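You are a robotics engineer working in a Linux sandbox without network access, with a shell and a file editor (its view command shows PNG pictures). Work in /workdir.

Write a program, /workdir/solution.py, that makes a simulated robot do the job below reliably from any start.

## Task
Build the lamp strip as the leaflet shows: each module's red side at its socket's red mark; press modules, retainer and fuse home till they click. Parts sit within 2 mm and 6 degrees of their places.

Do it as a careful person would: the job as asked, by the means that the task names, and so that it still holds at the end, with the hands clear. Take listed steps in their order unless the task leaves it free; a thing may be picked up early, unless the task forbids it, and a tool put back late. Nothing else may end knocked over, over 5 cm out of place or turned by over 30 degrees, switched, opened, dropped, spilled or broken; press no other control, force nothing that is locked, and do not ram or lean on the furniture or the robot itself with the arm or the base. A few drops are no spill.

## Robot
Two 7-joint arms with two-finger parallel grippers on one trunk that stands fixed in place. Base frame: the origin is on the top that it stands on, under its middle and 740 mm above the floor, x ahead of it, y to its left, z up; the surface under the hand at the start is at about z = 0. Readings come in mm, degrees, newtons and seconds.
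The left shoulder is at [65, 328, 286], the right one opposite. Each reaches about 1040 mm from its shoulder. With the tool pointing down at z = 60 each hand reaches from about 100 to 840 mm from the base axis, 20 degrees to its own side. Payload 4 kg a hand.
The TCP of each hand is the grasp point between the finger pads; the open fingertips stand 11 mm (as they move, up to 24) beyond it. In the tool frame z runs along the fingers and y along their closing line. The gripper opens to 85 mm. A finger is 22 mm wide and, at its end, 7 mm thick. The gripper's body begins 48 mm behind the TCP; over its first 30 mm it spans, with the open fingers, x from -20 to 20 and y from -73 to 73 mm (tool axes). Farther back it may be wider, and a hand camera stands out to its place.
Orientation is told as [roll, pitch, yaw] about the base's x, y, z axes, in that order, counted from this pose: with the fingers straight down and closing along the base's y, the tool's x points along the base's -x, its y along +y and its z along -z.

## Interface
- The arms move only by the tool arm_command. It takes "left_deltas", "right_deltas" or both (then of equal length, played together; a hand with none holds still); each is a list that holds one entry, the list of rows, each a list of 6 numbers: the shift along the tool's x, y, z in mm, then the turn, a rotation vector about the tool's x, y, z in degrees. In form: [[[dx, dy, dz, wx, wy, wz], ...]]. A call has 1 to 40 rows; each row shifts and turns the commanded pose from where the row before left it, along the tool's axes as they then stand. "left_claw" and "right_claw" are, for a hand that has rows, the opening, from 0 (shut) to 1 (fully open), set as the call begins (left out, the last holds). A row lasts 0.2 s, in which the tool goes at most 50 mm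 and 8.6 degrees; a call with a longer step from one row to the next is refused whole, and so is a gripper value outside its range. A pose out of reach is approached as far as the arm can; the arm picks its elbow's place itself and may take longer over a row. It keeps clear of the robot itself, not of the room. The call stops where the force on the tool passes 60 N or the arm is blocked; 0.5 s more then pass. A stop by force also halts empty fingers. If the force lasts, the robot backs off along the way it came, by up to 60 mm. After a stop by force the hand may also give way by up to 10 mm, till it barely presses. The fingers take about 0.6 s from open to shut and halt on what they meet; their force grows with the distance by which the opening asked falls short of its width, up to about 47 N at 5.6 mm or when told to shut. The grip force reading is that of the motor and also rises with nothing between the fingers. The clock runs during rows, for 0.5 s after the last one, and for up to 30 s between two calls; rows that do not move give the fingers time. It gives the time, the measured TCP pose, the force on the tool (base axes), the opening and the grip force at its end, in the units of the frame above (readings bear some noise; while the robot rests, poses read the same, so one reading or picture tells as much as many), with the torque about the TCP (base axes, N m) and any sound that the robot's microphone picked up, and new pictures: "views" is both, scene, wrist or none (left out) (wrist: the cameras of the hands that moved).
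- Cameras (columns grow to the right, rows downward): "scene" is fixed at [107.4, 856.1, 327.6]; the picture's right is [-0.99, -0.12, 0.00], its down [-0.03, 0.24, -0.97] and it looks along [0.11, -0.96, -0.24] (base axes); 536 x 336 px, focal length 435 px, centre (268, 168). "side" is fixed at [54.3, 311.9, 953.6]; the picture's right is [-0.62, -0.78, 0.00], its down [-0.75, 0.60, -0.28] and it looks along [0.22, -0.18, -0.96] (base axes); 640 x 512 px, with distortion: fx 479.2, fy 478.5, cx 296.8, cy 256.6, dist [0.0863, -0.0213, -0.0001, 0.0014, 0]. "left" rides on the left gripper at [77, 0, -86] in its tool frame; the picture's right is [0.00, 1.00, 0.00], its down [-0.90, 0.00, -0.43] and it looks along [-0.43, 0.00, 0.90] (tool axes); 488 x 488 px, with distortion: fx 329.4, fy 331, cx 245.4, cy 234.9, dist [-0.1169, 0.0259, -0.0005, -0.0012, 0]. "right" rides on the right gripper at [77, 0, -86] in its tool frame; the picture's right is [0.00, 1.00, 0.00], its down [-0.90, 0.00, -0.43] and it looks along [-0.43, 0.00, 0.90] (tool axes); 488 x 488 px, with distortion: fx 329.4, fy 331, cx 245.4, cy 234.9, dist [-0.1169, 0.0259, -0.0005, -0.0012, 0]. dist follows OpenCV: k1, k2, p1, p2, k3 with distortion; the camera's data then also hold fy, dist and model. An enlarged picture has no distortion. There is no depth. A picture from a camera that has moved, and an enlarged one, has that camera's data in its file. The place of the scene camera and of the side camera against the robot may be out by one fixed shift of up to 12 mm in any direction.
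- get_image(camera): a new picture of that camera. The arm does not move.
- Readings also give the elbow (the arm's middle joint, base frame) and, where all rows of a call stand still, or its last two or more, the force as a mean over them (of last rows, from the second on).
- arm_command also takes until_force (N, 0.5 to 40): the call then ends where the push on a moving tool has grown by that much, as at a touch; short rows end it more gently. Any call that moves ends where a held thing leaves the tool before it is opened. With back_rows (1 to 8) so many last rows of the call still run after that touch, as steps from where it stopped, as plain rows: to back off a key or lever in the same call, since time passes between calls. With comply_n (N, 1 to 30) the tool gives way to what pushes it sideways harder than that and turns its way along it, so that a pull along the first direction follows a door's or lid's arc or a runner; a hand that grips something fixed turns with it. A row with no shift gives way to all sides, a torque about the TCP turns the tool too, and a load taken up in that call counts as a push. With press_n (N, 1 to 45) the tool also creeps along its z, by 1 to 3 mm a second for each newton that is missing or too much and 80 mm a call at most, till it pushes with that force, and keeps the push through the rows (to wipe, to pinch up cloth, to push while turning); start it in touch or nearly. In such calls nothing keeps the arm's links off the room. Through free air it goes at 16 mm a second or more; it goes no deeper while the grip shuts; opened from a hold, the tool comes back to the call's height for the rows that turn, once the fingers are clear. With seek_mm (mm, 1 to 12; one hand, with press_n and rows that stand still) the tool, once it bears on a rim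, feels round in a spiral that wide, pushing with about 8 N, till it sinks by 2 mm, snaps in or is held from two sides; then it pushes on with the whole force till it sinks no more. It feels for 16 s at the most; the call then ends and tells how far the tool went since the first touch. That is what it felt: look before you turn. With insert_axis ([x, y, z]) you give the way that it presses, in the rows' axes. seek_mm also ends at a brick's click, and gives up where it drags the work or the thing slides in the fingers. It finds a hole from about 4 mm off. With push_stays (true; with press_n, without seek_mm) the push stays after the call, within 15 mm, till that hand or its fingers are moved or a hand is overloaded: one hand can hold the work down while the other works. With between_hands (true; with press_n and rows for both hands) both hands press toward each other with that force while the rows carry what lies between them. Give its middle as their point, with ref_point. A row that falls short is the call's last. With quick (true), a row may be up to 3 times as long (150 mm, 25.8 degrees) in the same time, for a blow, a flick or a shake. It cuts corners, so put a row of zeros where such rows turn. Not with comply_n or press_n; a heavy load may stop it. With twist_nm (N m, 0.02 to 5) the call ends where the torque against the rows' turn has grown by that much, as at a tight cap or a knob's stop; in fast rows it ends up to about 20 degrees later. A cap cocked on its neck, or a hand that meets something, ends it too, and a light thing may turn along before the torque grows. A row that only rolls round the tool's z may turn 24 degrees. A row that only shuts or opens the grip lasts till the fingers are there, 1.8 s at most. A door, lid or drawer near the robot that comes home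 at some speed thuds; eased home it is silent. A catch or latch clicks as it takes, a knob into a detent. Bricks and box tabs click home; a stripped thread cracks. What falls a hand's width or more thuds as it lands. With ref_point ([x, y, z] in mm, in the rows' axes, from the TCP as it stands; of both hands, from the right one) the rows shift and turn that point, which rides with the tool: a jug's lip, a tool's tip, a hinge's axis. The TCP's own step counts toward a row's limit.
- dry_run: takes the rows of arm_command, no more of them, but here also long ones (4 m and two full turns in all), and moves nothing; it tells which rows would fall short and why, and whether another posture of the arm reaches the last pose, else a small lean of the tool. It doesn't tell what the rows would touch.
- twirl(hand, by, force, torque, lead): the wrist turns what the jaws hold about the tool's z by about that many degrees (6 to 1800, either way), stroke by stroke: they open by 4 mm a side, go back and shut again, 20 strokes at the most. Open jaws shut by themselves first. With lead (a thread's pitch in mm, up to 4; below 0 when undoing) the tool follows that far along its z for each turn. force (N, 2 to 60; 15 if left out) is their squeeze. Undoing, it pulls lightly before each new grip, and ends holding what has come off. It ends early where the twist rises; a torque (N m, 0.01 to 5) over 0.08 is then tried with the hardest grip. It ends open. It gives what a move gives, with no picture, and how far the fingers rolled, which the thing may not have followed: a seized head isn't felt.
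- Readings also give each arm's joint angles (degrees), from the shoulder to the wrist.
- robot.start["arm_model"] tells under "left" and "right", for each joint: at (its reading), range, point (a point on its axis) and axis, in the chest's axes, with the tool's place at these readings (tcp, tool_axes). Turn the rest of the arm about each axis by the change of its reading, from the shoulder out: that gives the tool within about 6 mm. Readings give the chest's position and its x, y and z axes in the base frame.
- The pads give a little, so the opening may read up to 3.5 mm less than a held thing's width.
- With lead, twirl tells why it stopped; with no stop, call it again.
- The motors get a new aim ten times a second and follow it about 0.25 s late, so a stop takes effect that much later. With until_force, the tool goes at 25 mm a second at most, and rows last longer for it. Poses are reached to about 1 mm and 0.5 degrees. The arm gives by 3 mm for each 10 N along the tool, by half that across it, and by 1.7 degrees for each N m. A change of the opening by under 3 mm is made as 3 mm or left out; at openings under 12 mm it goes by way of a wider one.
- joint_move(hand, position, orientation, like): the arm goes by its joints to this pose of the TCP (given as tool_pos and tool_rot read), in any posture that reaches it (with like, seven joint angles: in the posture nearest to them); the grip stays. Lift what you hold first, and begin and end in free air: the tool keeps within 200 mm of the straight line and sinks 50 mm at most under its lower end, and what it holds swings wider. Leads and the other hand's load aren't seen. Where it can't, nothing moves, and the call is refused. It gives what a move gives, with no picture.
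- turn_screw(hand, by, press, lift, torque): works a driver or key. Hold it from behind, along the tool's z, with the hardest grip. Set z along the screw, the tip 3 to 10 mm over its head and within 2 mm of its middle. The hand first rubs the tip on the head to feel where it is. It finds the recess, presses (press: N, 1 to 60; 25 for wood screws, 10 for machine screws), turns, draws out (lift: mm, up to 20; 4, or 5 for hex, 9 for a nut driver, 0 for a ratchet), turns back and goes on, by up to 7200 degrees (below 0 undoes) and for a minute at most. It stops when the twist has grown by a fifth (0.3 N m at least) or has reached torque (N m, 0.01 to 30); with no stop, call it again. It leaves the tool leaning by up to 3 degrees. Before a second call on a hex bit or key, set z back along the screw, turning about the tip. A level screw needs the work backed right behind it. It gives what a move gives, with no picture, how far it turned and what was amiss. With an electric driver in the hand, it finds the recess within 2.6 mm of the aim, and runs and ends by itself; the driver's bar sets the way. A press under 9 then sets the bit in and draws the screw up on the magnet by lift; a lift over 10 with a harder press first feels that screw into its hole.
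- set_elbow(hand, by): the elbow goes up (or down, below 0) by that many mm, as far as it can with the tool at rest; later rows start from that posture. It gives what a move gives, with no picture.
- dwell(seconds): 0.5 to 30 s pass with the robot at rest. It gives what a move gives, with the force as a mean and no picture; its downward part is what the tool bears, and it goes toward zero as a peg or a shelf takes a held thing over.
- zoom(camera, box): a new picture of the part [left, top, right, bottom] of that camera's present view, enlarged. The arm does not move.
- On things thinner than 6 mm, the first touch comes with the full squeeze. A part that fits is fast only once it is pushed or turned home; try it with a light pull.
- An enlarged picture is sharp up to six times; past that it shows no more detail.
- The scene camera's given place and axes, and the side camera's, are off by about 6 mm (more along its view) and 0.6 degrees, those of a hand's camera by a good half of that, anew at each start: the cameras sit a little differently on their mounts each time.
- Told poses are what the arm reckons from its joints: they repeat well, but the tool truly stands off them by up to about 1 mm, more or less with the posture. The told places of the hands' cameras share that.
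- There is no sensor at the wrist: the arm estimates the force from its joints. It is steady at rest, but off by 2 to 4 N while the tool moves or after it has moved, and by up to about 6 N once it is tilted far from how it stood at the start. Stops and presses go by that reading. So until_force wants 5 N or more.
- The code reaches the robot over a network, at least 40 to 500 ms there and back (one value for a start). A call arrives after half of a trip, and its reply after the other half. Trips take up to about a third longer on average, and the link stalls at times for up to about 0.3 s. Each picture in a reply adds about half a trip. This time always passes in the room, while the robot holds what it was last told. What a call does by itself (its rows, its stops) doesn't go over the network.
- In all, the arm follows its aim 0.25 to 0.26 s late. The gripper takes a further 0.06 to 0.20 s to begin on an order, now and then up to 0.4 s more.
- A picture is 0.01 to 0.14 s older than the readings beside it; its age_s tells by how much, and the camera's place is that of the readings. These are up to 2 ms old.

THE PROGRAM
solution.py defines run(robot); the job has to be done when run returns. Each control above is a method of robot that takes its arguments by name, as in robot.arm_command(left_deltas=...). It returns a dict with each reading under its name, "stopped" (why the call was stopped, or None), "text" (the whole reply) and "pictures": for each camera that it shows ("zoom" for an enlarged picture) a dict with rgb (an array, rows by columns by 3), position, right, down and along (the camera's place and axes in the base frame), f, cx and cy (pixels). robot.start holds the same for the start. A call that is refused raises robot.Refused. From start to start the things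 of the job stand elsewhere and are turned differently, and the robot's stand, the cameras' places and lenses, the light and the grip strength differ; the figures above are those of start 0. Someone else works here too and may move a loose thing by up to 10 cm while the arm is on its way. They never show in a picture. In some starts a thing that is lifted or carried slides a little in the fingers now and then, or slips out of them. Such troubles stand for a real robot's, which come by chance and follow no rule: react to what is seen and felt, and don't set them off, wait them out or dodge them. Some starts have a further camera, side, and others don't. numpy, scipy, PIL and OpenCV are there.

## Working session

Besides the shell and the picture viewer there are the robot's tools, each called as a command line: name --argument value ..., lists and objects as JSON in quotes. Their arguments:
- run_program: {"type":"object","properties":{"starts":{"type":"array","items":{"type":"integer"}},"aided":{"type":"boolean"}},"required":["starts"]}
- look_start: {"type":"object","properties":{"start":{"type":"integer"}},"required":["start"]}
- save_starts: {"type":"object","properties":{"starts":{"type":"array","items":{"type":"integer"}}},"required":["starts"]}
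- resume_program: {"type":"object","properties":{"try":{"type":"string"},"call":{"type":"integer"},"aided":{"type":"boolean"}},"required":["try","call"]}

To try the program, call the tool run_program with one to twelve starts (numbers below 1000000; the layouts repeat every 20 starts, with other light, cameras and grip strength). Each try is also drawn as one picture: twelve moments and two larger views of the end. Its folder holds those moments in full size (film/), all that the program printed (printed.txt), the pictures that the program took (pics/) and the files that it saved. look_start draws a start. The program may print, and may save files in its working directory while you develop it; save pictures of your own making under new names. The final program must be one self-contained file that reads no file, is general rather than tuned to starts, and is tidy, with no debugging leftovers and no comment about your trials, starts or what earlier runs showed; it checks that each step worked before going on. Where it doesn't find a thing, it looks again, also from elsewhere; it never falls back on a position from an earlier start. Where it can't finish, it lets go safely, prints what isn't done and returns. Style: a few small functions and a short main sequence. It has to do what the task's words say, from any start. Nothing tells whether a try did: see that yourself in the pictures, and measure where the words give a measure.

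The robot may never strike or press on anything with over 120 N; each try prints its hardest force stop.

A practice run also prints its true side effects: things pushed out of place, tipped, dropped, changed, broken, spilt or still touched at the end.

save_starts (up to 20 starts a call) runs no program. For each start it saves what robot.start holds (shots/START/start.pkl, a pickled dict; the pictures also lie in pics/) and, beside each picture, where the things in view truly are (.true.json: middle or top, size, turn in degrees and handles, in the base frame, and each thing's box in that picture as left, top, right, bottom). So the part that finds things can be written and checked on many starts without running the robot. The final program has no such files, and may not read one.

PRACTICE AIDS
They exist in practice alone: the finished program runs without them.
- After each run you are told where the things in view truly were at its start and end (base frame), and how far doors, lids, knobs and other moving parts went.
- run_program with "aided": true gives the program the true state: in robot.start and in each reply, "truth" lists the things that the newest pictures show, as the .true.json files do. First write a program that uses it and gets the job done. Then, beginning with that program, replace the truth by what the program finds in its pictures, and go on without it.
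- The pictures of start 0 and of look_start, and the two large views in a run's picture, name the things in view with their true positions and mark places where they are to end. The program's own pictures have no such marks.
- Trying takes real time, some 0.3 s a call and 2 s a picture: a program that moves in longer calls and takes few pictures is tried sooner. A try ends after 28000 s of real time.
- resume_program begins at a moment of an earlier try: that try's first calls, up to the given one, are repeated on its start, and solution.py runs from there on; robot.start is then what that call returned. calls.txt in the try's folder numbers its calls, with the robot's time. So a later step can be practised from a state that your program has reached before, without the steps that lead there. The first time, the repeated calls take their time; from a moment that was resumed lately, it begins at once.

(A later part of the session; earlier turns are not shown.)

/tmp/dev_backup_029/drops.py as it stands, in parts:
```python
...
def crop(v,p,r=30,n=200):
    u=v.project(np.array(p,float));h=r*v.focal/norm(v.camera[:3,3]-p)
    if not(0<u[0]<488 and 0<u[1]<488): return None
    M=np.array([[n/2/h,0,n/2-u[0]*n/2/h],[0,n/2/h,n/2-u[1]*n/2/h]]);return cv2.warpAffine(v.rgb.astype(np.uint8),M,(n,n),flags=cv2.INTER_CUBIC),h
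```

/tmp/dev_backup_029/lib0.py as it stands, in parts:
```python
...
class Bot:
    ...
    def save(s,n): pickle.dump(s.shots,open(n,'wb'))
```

run_program --starts '[92,93,94,95,96,97,98,99,100,101,102,103]'

```text
start 92: the program ran to its end; ended at 598 s after 301 calls; force stops 0; side effects: none; picture: runs/033_start92/film.png
truly, at the start (base frame, mm): finned heat sink middle [245.0, -10.0, 40.0], turned -90.0 degrees; frosted lens middle [105.0, -125.0, 13.0], turned -26.0 degrees; frosted lens middle [352.0, -308.0, 19.0], turned 44.0 degrees; frosted lens middle [327.0, -159.0, 19.0], turned -157.0 degrees; white lamp module middle [188.0, 177.0, 16.0], turned -113.0 degrees; white lamp module middle [317.0, 284.0, 16.0], turned -49.0 degrees; white lamp module middle [419.0, 120.0, 16.0], turned -51.0 degrees; black lens retainer middle [365.0, -10.0, 22.0], turned -90.0 degrees; yellow blade fuse middle [436.0, -226.0, 11.0], turned -117.0 degrees; lamp strip leaflet middle [578.0, -31.0, 133.0], turned -88.0 degrees; lamp strip kit board middle [305.0, -10.0, 10.0], turned -90.0 degrees
truly, at the end (base frame, mm): finned heat sink middle [244.0, -10.0, 40.0], turned -90.0 degrees; frosted lens middle [244.0, -49.0, 65.0], turned -40.0 degrees; frosted lens middle [244.0, 11.0, 65.0], turned 134.0 degrees; frosted lens middle [244.0, 71.0, 65.0], turned -112.0 degrees; white lamp module middle [244.0, 10.0, 48.0], turned -90.0 degrees; white lamp module middle [244.0, -50.0, 48.0], turned -90.0 degrees; white lamp module middle [244.0, 70.0, 48.0], turned -90.0 degrees; black lens retainer middle [244.0, 10.0, 66.0], turned -90.0 degrees; yellow blade fuse middle [245.0, -120.0, 55.0], turned -90.0 degrees; beige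 work t-shirt middle [325.0, 586.0, 41.0], its own corners (two of the hem, then the upper outer ends) [[189.0, 630.0, 2.0], [325.0, 605.0, 1.0], [239.0, 509.0, 3.0], [255.0, 665.0, 1.0]], the middle of its top edge [465.0, 577.0, 9.0], 13% lying open
The lamp strip is built.

start 93: the program ran to its end; ended at 650 s after 324 calls; force stops 0; side effects: none; picture: runs/033_start93/film.png
truly, at the start (base frame, mm): finned heat sink middle [295.0, 90.0, 40.0], turned -90.0 degrees; frosted lens middle [135.0, 19.0, 13.0], turned -10.0 degrees; frosted lens middle [461.0, -160.0, 19.0], turned -94.0 degrees; frosted lens middle [370.0, -56.0, 19.0], turned -176.0 degrees; white lamp module middle [294.0, 314.0, 16.0], turned 38.0 degrees; white lamp module middle [335.0, 372.0, 16.0], turned 178.0 degrees; white lamp module middle [385.0, 280.0, 16.0], turned -110.0 degrees; black lens retainer middle [415.0, 90.0, 22.0], turned -90.0 degrees; yellow blade fuse middle [426.0, -62.0, 11.0], turned 95.0 degrees; lamp strip kit board middle [355.0, 90.0, 10.0], turned -90.0 degrees; lamp strip leaflet middle [629.0, 72.0, 133.0], turned -89.0 degrees
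truly, at the end (base frame, mm): finned heat sink middle [294.0, 90.0, 40.0], turned -90.0 degrees; frosted lens middle [294.0, 50.0, 65.0], turned 34.0 degrees; frosted lens middle [294.0, 170.0, 65.0], turned 21.0 degrees; frosted lens middle [294.0, 110.0, 65.0], turned -115.0 degrees; white lamp module middle [294.0, 50.0, 48.0], turned -90.0 degrees; white lamp module middle [294.0, 110.0, 48.0], turned -90.0 degrees; white lamp module middle [294.0, 170.0, 48.0], turned -90.0 degrees; black lens retainer middle [294.0, 110.0, 66.0], turned -90.0 degrees; yellow blade fuse middle [294.0, -20.0, 55.0], turned -90.0 degrees; beige work t-shirt middle [375.0, 686.0, 41.0], its own corners (two of the hem, then the upper outer ends) [[239.0, 730.0, 2.0], [375.0, 705.0, 1.0], [289.0, 609.0, 3.0], [305.0, 765.0, 1.0]], the middle of its top edge [515.0, 677.0, 9.0], 13% lying open
The lamp strip is built.

start 94: the program ran to its end; ended at 667 s after 347 calls; force stops 0; side effects: none; picture: runs/033_start94/film.png
truly, at the start (base frame, mm): finned heat sink middle [245.0, 140.0, 40.0], turned -90.0 degrees; frosted lens middle [166.0, 4.0, 19.0], turned -84.0 degrees; frosted lens middle [258.0, -206.0, 19.0], turned -100.0 degrees; frosted lens middle [246.0, -44.0, 19.0], turned -78.0 degrees; white lamp module middle [192.0, 333.0, 16.0], turned -11.0 degrees; white lamp module middle [298.0, 423.0, 16.0], turned 10.0 degrees; white lamp module middle [388.0, 361.0, 16.0], turned 69.0 degrees; black lens retainer middle [365.0, 140.0, 22.0], turned -90.0 degrees; yellow blade fuse middle [314.0, 58.0, 11.0], turned 3.0 degrees; lamp strip leaflet middle [571.0, 116.0, 133.0], turned -89.0 degrees; beige work t-shirt middle [325.0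, 736.0, 41.0], its own corners (two of the hem, then the upper outer ends) [[189.0, 780.0, 2.0], [325.0, 755.0, 1.0], [239.0, 659.0, 3.0], [255.0, 815.0, 1.0]], the middle of its top edge [465.0, 727.0, 9.0], 13% lying open; lamp strip kit board middle [305.0, 140.0, 10.0], turned -90.0 degrees
truly, at the end (base frame, mm): finned heat sink middle [244.0, 139.0, 40.0], turned -90.0 degrees; frosted lens middle [244.0, 219.0, 65.0], turned -24.0 degrees; frosted lens middle [244.0, 99.0, 65.0], turned -113.0 degrees; frosted lens middle [243.0, 159.0, 65.0], turned -78.0 degrees; white lamp module middle [244.0, 99.0, 48.0], turned -90.0 degrees; white lamp module middle [244.0, 159.0, 48.0], turned -90.0 degrees; white lamp module middle [244.0, 219.0, 48.0], turned -90.0 degrees; black lens retainer middle [244.0, 159.0, 66.0], turned -90.0 degrees; yellow blade fuse middle [244.0, 29.0, 55.0], turned -90.0 degrees; beige work t-shirt middle [325.0, 736.0, 41.0], its own corners (two of the hem, then the upper outer ends) [[189.0, 780.0, 2.0], [325.0, 755.0, 1.0], [239.0, 659.0, 3.0], [255.0, 815.0, 1.0]], the middle of its top edge [465.0, 727.0, 9.0], 13% lying open
The lamp strip is built.

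start 95: the program ran to its end; ended at 709 s after 358 calls; force stops 0; side effects: none; picture: runs/033_start95/film.png
truly, at the start (base frame, mm): finned heat sink middle [245.0, 140.0, 40.0], turned -90.0 degrees; frosted lens middle [233.0, -129.0, 19.0], turned 55.0 degrees; frosted lens middle [351.0, -106.0, 19.0], turned 12.0 degrees; frosted lens middle [420.0, -17.0, 19.0], turned 92.0 degrees; white lamp module middle [141.0, 303.0, 14.0], turned 53.0 degrees; white lamp module middle [248.0, 439.0, 16.0], turned -57.0 degrees; white lamp module middle [333.0, 282.0, 16.0], turned -129.0 degrees; black lens retainer middle [365.0, 140.0, 22.0], turned -90.0 degrees; yellow blade fuse middle [297.0, -8.0, 11.0], turned 99.0 degrees; lamp strip leaflet middle [585.0, 148.0, 133.0], turned -89.0 degrees; lamp strip kit board middle [305.0, 140.0, 10.0], turned -90.0 degrees; beige work t-shirt middle [325.0, 736.0, 41.0], its own corners (two of the hem, then the upper outer ends) [[189.0, 780.0, 2.0], [325.0, 755.0, 1.0], [239.0, 659.0, 3.0], [255.0, 815.0, 1.0]], the middle of its top edge [465.0, 727.0, 9.0], 13% lying open
truly, at the end (base frame, mm): finned heat sink middle [244.0, 136.0, 40.0], turned -90.0 degrees; frosted lens middle [244.0, 96.0, 65.0], turned 100.0 degrees; frosted lens middle [244.0, 156.0, 65.0], turned 14.0 degrees; frosted lens middle [244.0, 216.0, 65.0], turned 122.0 degrees; white lamp module middle [244.0, 96.0, 48.0], turned -90.0 degrees; white lamp module middle [244.0, 156.0, 48.0], turned -90.0 degrees; white lamp module middle [244.0, 216.0, 48.0], turned -90.0 degrees; black lens retainer middle [244.0, 156.0, 66.0], turned -90.0 degrees; yellow blade fuse middle [244.0, 26.0, 55.0], turned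 -90.0 degrees; beige work t-shirt middle [325.0, 736.0, 41.0], its own corners (two of the hem, then the upper outer ends) [[189.0, 780.0, 2.0], [325.0, 755.0, 1.0], [239.0, 659.0, 3.0], [255.0, 815.0, 1.0]], the middle of its top edge [465.0, 727.0, 9.0], 13% lying open
The lamp strip is built.

start 96: the program ran to its end; ended at 503 s after 308 calls; force stops 0; side effects: none; picture: runs/033_start96/film.png
truly, at the start (base frame, mm): finned heat sink middle [248.0, -6.0, 40.0], turned -89.0 degrees; frosted lens middle [212.0, -332.0, 19.0], turned 111.0 degrees; frosted lens middle [423.0, -274.0, 19.0], turned -138.0 degrees; frosted lens middle [430.0, -217.0, 19.0], turned -11.0 degrees; white lamp module middle [180.0, 231.0, 16.0], turned 30.0 degrees; white lamp module middle [238.0, 259.0, 16.0], turned -4.0 degrees; white lamp module middle [310.0, 162.0, 16.0], turned -152.0 degrees; black lens retainer middle [368.0, -4.0, 22.0], turned -89.0 degrees; yellow blade fuse middle [421.0, -40.0, 11.0], turned -136.0 degrees; lamp strip leaflet middle [581.0, -21.0, 133.0], turned -90.0 degrees; lamp strip kit board middle [308.0, -5.0, 10.0], turned -89.0 degrees
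truly, at the end (base frame, mm): finned heat sink middle [245.0, -7.0, 40.0], turned -89.0 degrees; frosted lens middle [246.0, -47.0, 65.0], turned 44.0 degrees; frosted lens middle [245.0, 13.0, 65.0], turned -75.0 degrees; frosted lens middle [244.0, 73.0, 65.0], turned 44.0 degrees; white lamp module middle [246.0, -47.0, 48.0], turned -89.0 degrees; white lamp module middle [245.0, 13.0, 48.0], turned -89.0 degrees; white lamp module middle [244.0, 73.0, 48.0], turned -89.0 degrees; black lens retainer middle [245.0, 13.0, 66.0], turned -89.0 degrees; yellow blade fuse middle [247.0, -117.0, 55.0], turned -89.0 degrees; beige work t-shirt middle [325.0, 586.0, 41.0], its own corners (two of the hem, then the upper outer ends) [[189.0, 630.0, 2.0], [325.0, 605.0, 1.0], [239.0, 509.0, 3.0], [255.0, 665.0, 1.0]], the middle of its top edge [464.0, 577.0, 9.0], 13% lying open
The lamp strip is built.

start 97: the program ran to its end; ended at 523 s after 287 calls; force stops 0; side effects: none; picture: runs/033_start97/film.png
truly, at the start (base frame, mm): finned heat sink middle [246.0, -67.0, 40.0], turned -91.0 degrees; frosted lens middle [144.0, -116.0, 13.0], turned -28.0 degrees; frosted lens middle [304.0, -301.0, 19.0], turned 162.0 degrees; frosted lens middle [311.0, -231.0, 19.0], turned -33.0 degrees; white lamp module middle [174.0, 48.0, 16.0], turned -72.0 degrees; white lamp module middle [248.0, 202.0, 16.0], turned -6.0 degrees; white lamp module middle [357.0, 73.0, 16.0], turned -22.0 degrees; black lens retainer middle [366.0, -68.0, 22.0], turned -91.0 degrees; yellow blade fuse middle [441.0, -163.0, 11.0], turned -87.0 degrees; lamp strip leaflet middle [582.0, -86.0, 133.0], turned -92.0 degrees; lamp strip kit board middle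 [306.0, -68.0, 10.0], turned -91.0 degrees
truly, at the end (base frame, mm): finned heat sink middle [244.0, -68.0, 40.0], turned -91.0 degrees; frosted lens middle [245.0, 12.0, 65.0], turned -64.0 degrees; frosted lens middle [243.0, -107.0, 65.0], turned 108.0 degrees; frosted lens middle [244.0, -48.0, 65.0], turned -81.0 degrees; white lamp module middle [243.0, -107.0, 48.0], turned -91.0 degrees; white lamp module middle [244.0, 12.0, 48.0], turned -91.0 degrees; white lamp module middle [244.0, -48.0, 48.0], turned -91.0 degrees; black lens retainer middle [244.0, -48.0, 66.0], turned -91.0 degrees; yellow blade fuse middle [242.0, -178.0, 55.0], turned -91.0 degrees; beige work t-shirt middle [325.0, 536.0, 41.0], its own corners (two of the hem, then the upper outer ends) [[189.0, 580.0, 2.0], [325.0, 555.0, 1.0], [239.0, 459.0, 3.0], [255.0, 615.0, 1.0]], the middle of its top edge [465.0, 527.0, 9.0], 13% lying open
The lamp strip is built.

start 98: the program ran to its end; ended at 651 s after 346 calls; force stops 0; side effects: none; picture: runs/033_start98/film.png
truly, at the start (base frame, mm): finned heat sink middle [245.0, -10.0, 40.0], turned -90.0 degrees; frosted lens middle [172.0, -177.0, 19.0], turned -73.0 degrees; frosted lens middle [394.0, -254.0, 19.0], turned -88.0 degrees; frosted lens middle [313.0, -87.0, 19.0], turned 104.0 degrees; white lamp module middle [223.0, 239.0, 16.0], turned -166.0 degrees; white lamp module middle [289.0, 267.0, 16.0], turned -38.0 degrees; white lamp module middle [312.0, 116.0, 16.0], turned -105.0 degrees; black lens retainer middle [365.0, -10.0, 22.0], turned -90.0 degrees; yellow blade fuse middle [258.0, -197.0, 11.0], turned -15.0 degrees; lamp strip leaflet middle [582.0, -25.0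, 133.0], turned -91.0 degrees; lamp strip kit board middle [305.0, -10.0, 10.0], turned -90.0 degrees
truly, at the end (base frame, mm): finned heat sink middle [244.0, -12.0, 40.0], turned -90.0 degrees; frosted lens middle [244.0, 68.0, 65.0], turned -57.0 degrees; frosted lens middle [244.0, -52.0, 65.0], turned -95.0 degrees; frosted lens middle [244.0, 8.0, 65.0], turned 93.0 degrees; white lamp module middle [243.0, 68.0, 48.0], turned -90.0 degrees; white lamp module middle [244.0, 8.0, 48.0], turned -90.0 degrees; white lamp module middle [244.0, -52.0, 48.0], turned -90.0 degrees; black lens retainer middle [244.0, 8.0, 66.0], turned -90.0 degrees; yellow blade fuse middle [244.0, -122.0, 55.0], turned -90.0 degrees; beige work t-shirt middle [325.0, 586.0, 41.0], its own corners (two of the hem, then the upper outer ends) [[189.0, 630.0, 2.0], [325.0, 605.0, 1.0], [239.0, 509.0, 3.0], [255.0, 665.0, 1.0]], the middle of its top edge [465.0, 577.0, 9.0], 13% lying open
Trouble: the lens has been moved
The lamp strip is built.

start 99: the program ran to its end; ended at 582 s after 322 calls; force stops 0; side effects: none; picture: runs/033_start99/film.png
truly, at the start (base frame, mm): finned heat sink middle [245.0, 140.0, 40.0], turned -90.0 degrees; frosted lens middle [102.0, 132.0, 13.0], turned -51.0 degrees; frosted lens middle [443.0, -103.0, 19.0], turned 10.0 degrees; frosted lens middle [438.0, 11.0, 19.0], turned 113.0 degrees; white lamp module middle [215.0, 330.0, 16.0], turned -90.0 degrees; white lamp module middle [263.0, 377.0, 16.0], turned 13.0 degrees; white lamp module middle [438.0, 285.0, 16.0], turned 170.0 degrees; black lens retainer middle [365.0, 140.0, 22.0], turned -90.0 degrees; yellow blade fuse middle [303.0,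 195.0, 11.0], turned -8.0 degrees; beige work t-shirt middle [325.0, 736.0, 41.0], its own corners (two of the hem, then the upper outer ends) [[189.0, 780.0, 2.0], [325.0, 755.0, 1.0], [239.0, 659.0, 3.0], [255.0, 815.0, 1.0]], the middle of its top edge [465.0, 727.0, 9.0], 13% lying open; lamp strip leaflet middle [575.0, 140.0, 133.0], turned -90.0 degrees; lamp strip kit board middle [305.0, 140.0, 10.0], turned -90.0 degrees
truly, at the end (base frame, mm): finned heat sink middle [244.0, 138.0, 40.0], turned -90.0 degrees; frosted lens middle [244.0, 218.0, 65.0], turned -53.0 degrees; frosted lens middle [244.0, 98.0, 65.0], turned 62.0 degrees; frosted lens middle [244.0, 158.0, 65.0], turned 143.0 degrees; white lamp module middle [244.0, 218.0, 48.0], turned -90.0 degrees; white lamp module middle [244.0, 98.0, 48.0], turned -90.0 degrees; white lamp module middle [244.0, 158.0, 48.0], turned -90.0 degrees; black lens retainer middle [244.0, 158.0, 66.0], turned -90.0 degrees; yellow blade fuse middle [244.0, 28.0, 55.0], turned -90.0 degrees; beige work t-shirt middle [325.0, 736.0, 41.0], its own corners (two of the hem, then the upper outer ends) [[189.0, 780.0, 2.0], [325.0, 755.0, 1.0], [239.0, 659.0, 3.0], [255.0, 815.0, 1.0]], the middle of its top edge [465.0, 727.0, 9.0], 13% lying open
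The lamp strip is built.

start 100: the program ran to its end; ended at 759 s after 351 calls; force stops 0; side effects: none; picture: runs/033_start100/film.png
truly, at the start (base frame, mm): finned heat sink middle [245.0, 90.0, 40.0], turned -90.0 degrees; frosted lens middle [209.0, -243.0, 19.0], turned 52.0 degrees; frosted lens middle [381.0, -147.0, 19.0], turned 8.0 degrees; frosted lens middle [426.0, -9.0, 19.0], turned -58.0 degrees; white lamp module middle [170.0, 295.0, 16.0], turned 132.0 degrees; white lamp module middle [288.0, 364.0, 16.0], turned 86.0 degrees; white lamp module middle [385.0, 285.0, 16.0], turned -154.0 degrees; black lens retainer middle [365.0, 90.0, 22.0], turned -90.0 degrees; yellow blade fuse middle [443.0, -118.0, 11.0], turned 47.0 degrees; lamp strip leaflet middle [586.0, 71.0, 133.0], turned -89.0 degrees; lamp strip kit board middle [305.0, 90.0, 10.0], turned -90.0 degrees; beige work t-shirt middle [325.0, 686.0, 41.0], its own corners (two of the hem, then the upper outer ends) [[189.0, 730.0, 2.0], [325.0, 705.0, 1.0], [239.0, 609.0, 3.0], [255.0, 765.0, 1.0]], the middle of its top edge [465.0, 677.0, 9.0], 13% lying open
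truly, at the end (base frame, mm): finned heat sink middle [244.0, 90.0, 40.0], turned -90.0 degrees; frosted lens middle [244.0, 50.0, 65.0], turned -2.0 degrees; frosted lens middle [244.0, 110.0, 65.0], turned -3.0 degrees; frosted lens middle [244.0, 170.0, 65.0], turned 1.0 degrees; white lamp module middle [244.0, 50.0, 48.0], turned -90.0 degrees; white lamp module middle [244.0, 110.0, 48.0], turned -90.0 degrees; white lamp module middle [244.0, 170.0, 48.0], turned -90.0 degrees; black lens retainer middle [244.0, 110.0, 66.0], turned -90.0 degrees; yellow blade fuse middle [244.0, -21.0, 55.0], turned -90.0 degrees; beige work t-shirt middle [325.0, 686.0, 41.0], its own corners (two of the hem, then the upper outer ends) [[189.0, 730.0, 2.0], [325.0, 705.0, 1.0], [239.0, 609.0, 3.0], [255.0, 765.0, 1.0]], the middle of its top edge [465.0, 677.0, 9.0], 13% lying open
Trouble: the module has been moved
The lamp strip is built.

start 101: the program ran to its end; ended at 536 s after 311 calls; force stops 0; side effects: none; picture: runs/033_start101/film.png
truly, at the start (base frame, mm): finned heat sink middle [295.0, 140.0, 40.0], turned -90.0 degrees; frosted lens middle [174.0, 34.0, 13.0], turned 3.0 degrees; frosted lens middle [348.0, -132.0, 19.0], turned -90.0 degrees; frosted lens middle [296.0, -45.0, 19.0], turned 41.0 degrees; white lamp module middle [230.0, 253.0, 16.0], turned -179.0 degrees; white lamp module middle [357.0, 385.0, 16.0], turned -93.0 degrees; white lamp module middle [443.0, 343.0, 16.0], turned 67.0 degrees; black lens retainer middle [415.0, 140.0, 22.0], turned -90.0 degrees; yellow blade fuse middle [486.0, -81.0, 11.0], turned 63.0 degrees; lamp strip kit board middle [355.0, 140.0, 10.0], turned -90.0 degrees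; lamp strip leaflet middle [631.0, 94.0, 133.0], turned -90.0 degrees; beige work t-shirt middle [375.0, 736.0, 41.0], its own corners (two of the hem, then the upper outer ends) [[239.0, 780.0, 2.0], [375.0, 755.0, 1.0], [289.0, 659.0, 3.0], [305.0, 815.0, 1.0]], the middle of its top edge [515.0, 727.0, 9.0], 13% lying open
truly, at the end (base frame, mm): finned heat sink middle [294.0, 139.0, 40.0], turned -90.0 degrees; frosted lens middle [295.0, 219.0, 65.0], turned 9.0 degrees; frosted lens middle [294.0, 99.0, 65.0], turned -43.0 degrees; frosted lens middle [294.0, 159.0, 65.0], turned 41.0 degrees; white lamp module middle [294.0, 219.0, 48.0], turned -90.0 degrees; white lamp module middle [294.0, 99.0, 48.0], turned -90.0 degrees; white lamp module middle [294.0, 159.0, 48.0], turned -90.0 degrees; black lens retainer middle [294.0, 159.0, 66.0], turned -90.0 degrees; yellow blade fuse middle [294.0, 29.0, 55.0], turned -90.0 degrees; beige work t-shirt middle [375.0, 736.0, 41.0], its own corners (two of the hem, then the upper outer ends) [[239.0, 780.0, 2.0], [375.0, 755.0, 1.0], [289.0, 659.0, 3.0], [305.0, 815.0, 1.0]], the middle of its top edge [515.0, 727.0, 9.0], 13% lying open
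The lamp strip is built.

start 102: the program ran to its end; ended at 689 s after 322 calls; force stops 0; side effects: none; picture: runs/033_start102/film.png
truly, at the start (base frame, mm): finned heat sink middle [245.0, 90.0, 40.0], turned -90.0 degrees; frosted lens middle [54.0, -94.0, 13.0], turned -40.0 degrees; frosted lens middle [303.0, -190.0, 19.0], turned 178.0 degrees; frosted lens middle [309.0, 172.0, 19.0], turned -168.0 degrees; white lamp module middle [174.0, 193.0, 16.0], turned 85.0 degrees; white lamp module middle [210.0, 323.0, 16.0], turned -124.0 degrees; white lamp module middle [355.0, 307.0, 16.0], turned -58.0 degrees; black lens retainer middle [365.0, 90.0, 22.0], turned -90.0 degrees; yellow blade fuse middle [399.0, -100.0, 11.0], turned -86.0 degrees; lamp strip leaflet middle [589.0, 103.0, 133.0], turned -90.0 degrees; lamp strip kit board middle [305.0, 90.0, 10.0], turned -90.0 degrees; beige work t-shirt middle [325.0, 686.0, 41.0], its own corners (two of the hem, then the upper outer ends) [[189.0, 730.0, 2.0], [325.0, 705.0, 1.0], [239.0, 609.0, 3.0], [255.0, 765.0, 1.0]], the middle of its top edge [465.0, 677.0, 9.0], 13% lying open
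truly, at the end (base frame, mm): finned heat sink middle [243.0, 88.0, 40.0], turned -90.0 degrees; frosted lens middle [243.0, 47.0, 65.0], turned -133.0 degrees; frosted lens middle [243.0, 108.0, 65.0], turned -136.0 degrees; frosted lens middle [244.0, 167.0, 65.0], turned -77.0 degrees; white lamp module middle [243.0, 108.0, 48.0], turned -90.0 degrees; white lamp module middle [243.0, 48.0, 48.0], turned -90.0 degrees; white lamp module middle [243.0, 168.0, 48.0], turned -90.0 degrees; black lens retainer middle [243.0, 108.0, 66.0], turned -90.0 degrees; yellow blade fuse middle [244.0, -23.0, 55.0], turned -90.0 degrees; beige work t-shirt middle [325.0, 686.0, 41.0], its own corners (two of the hem, then the upper outer ends) [[189.0, 730.0, 2.0], [325.0, 705.0, 1.0], [239.0, 609.0, 3.0], [255.0, 765.0, 1.0]], the middle of its top edge [465.0, 677.0, 9.0], 13% lying open
The lamp strip is built.

start 103: the program ran to its end; ended at 644 s after 327 calls; force stops 0; side effects: none; picture: runs/033_start103/film.png
truly, at the start (base frame, mm): finned heat sink middle [297.0, 51.0, 40.0], turned -89.0 degrees; frosted lens middle [267.0, -249.0, 19.0], turned -157.0 degrees; frosted lens middle [400.0, -233.0, 19.0], turned 166.0 degrees; frosted lens middle [335.0, -157.0, 19.0], turned -15.0 degrees; white lamp module middle [230.0, 308.0, 16.0], turned 99.0 degrees; white lamp module middle [291.0, 329.0, 16.0], turned 177.0 degrees; white lamp module middle [412.0, 207.0, 16.0], turned -19.0 degrees; black lens retainer middle [417.0, 53.0, 22.0], turned -89.0 degrees; yellow blade fuse middle [488.0, -138.0, 11.0], turned 134.0 degrees; lamp strip leaflet middle [625.0, 40.0, 133.0], turned -90.0 degrees; lamp strip kit board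 middle [357.0, 52.0, 10.0], turned -89.0 degrees
truly, at the end (base frame, mm): finned heat sink middle [295.0, 50.0, 40.0], turned -89.0 degrees; frosted lens middle [295.0, 10.0, 65.0], turned -167.0 degrees; frosted lens middle [294.0, 130.0, 65.0], turned -110.0 degrees; frosted lens middle [295.0, 70.0, 65.0], turned 27.0 degrees; white lamp module middle [295.0, 10.0, 48.0], turned -89.0 degrees; white lamp module middle [294.0, 70.0, 48.0], turned -89.0 degrees; white lamp module middle [294.0, 130.0, 48.0], turned -89.0 degrees; black lens retainer middle [294.0, 70.0, 66.0], turned -90.0 degrees; yellow blade fuse middle [296.0, -60.0, 55.0], turned -88.0 degrees; beige work t-shirt middle [375.0, 636.0, 41.0], its own corners (two of the hem, then the upper outer ends) [[239.0, 680.0, 2.0], [375.0, 655.0, 1.0], [289.0, 559.0, 3.0], [305.0, 715.0, 1.0]], the middle of its top edge [515.0, 627.0, 9.0], 13% lying open
Trouble: the module has been moved
The lamp strip is built.
```

```bash
cd /workdir; md5sum solution.py runs/033_start103/solution.py; python3 - <<'E'
import numpy as np, glob
from PIL import Image, ImageDraw
# start: sink (x,y,yaw), lenses, modules (x,y,yaw), retainer, fuse  -- true end positions as reported
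D={92:((244,-10,-90),[(244,-49),(244,11),(244,71)],[(244,10,-90),(244,-50,-90),(244,70,-90)],(244,10,-90),(245,-120,-90)),
93:((294,90,-90),[(294,50),(294,170),(294,110)],[(294,50,-90),(294,110,-90),(294,170,-90)],(294,110,-90),(294,-20,-90)),
94:((244,139,-90),[(244,219),(244,99),(243,159)],[(244,99,-90),(244,159,-90),(244,219,-90)],(244,159,-90),(244,29,-90)),
95:((244,136,-90),[(244,96),(244,156),(244,216)],[(244,96,-90),(244,156,-90),(244,216,-90)],(244,156,-90),(244,26,-90)),
96:((245,-7,-89),[(246,-47),(245,13),(244,73)],[(246,-47,-89),(245,13,-89),(244,73,-89)],(245,13,-89),(247,-117,-89)),
97:((244,-68,-91),[(245,12),(243,-107),(244,-48)],[(243,-107,-91),(244,12,-91),(244,-48,-91)],(244,-48,-91),(242,-178,-91)),
98:((244,-12,-90),[(244,68),(244,-52),(244,8)],[(243,68,-90),(244,8,-90),(244,-52,-90)],(244,8,-90),(244,-122,-90)),
99:((244,138,-90),[(244,218),(244,98),(244,158)],[(244,218,-90),(244,98,-90),(244,158,-90)],(244,158,-90),(244,28,-90)),
100:((244,90,-90),[(244,50),(244,110),(244,170)],[(244,50,-90),(244,110,-90),(244,170,-90)],(244,110,-90),(244,-21,-90)),
101:((294,139,-90),[(295,219),(294,99),(294,159)],[(294,219,-90),(294,99,-90),(294,159,-90)],(294,159,-90),(294,29,-90)),
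102:((243,88,-90),[(243,47),(243,108),(244,167)],[(243,108,-90),(243,48,-90),(243,168,-90)],(243,108,-90),(244,-23,-90)),
103:((295,50,-89),[(295,10),(294,130),(295,70)],[(295,10,-89),(294,70,-89),(294,130,-89)],(294,70,-90),(296,-60,-88))}
for s,(k,L,M,R,F) in D.items():
    loc=lambda p:complex(p[0]-k[0],p[1]-k[1])*np.exp(-1j*np.radians(k[2]))
    e=[min(abs(loc(p)-x) for x in(-80,-20,40)) for p in L+M]+[abs(loc(R)+20),abs(loc(F)-110)]
    print(s,'worst mm %.1f'%max(e),'worst deg',max(abs(p[2]-k[2]) for p in M+[R,F]))
m=Image.new('RGB',(1280,720))
for i,s in enumerate(D):
    im=Image.open(f'runs/033_start{s}/film.png').convert('RGB').crop((960,400,1280,600)).resize((320,240))
    ImageDraw.Draw(im).text((270,4),str(s),fill=(255,0,0)); m.paste(im,(i%4*320,i//4*240))
m.save('/tmp/ends.png')
E
```

```text
5db24f2335c79110f8dae4459adcafa1  solution.py
5db24f2335c79110f8dae4459adcafa1  runs/033_start103/solution.py
92 worst mm 1.0 worst deg 0
93 worst mm 0.0 worst deg 0
94 worst mm 1.0 worst deg 0
95 worst mm 0.0 worst deg 0
96 worst mm 0.4 worst deg 0
97 worst mm 1.4 worst deg 0
98 worst mm 1.0 worst deg 0
99 worst mm 0.0 worst deg 0
100 worst mm 1.0 worst deg 0
101 worst mm 1.0 worst deg 0
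102 worst mm 1.4 worst deg 0
103 worst mm 0.9 worst deg 1
```

View /tmp/ends.png

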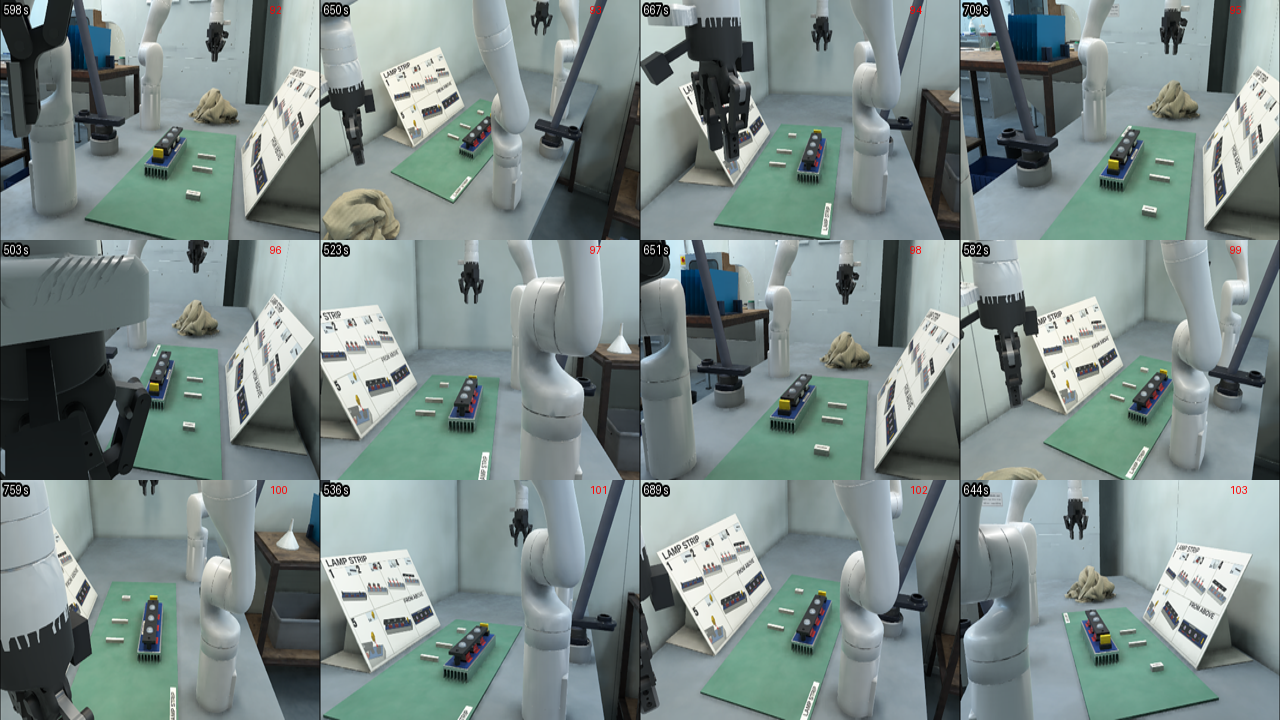

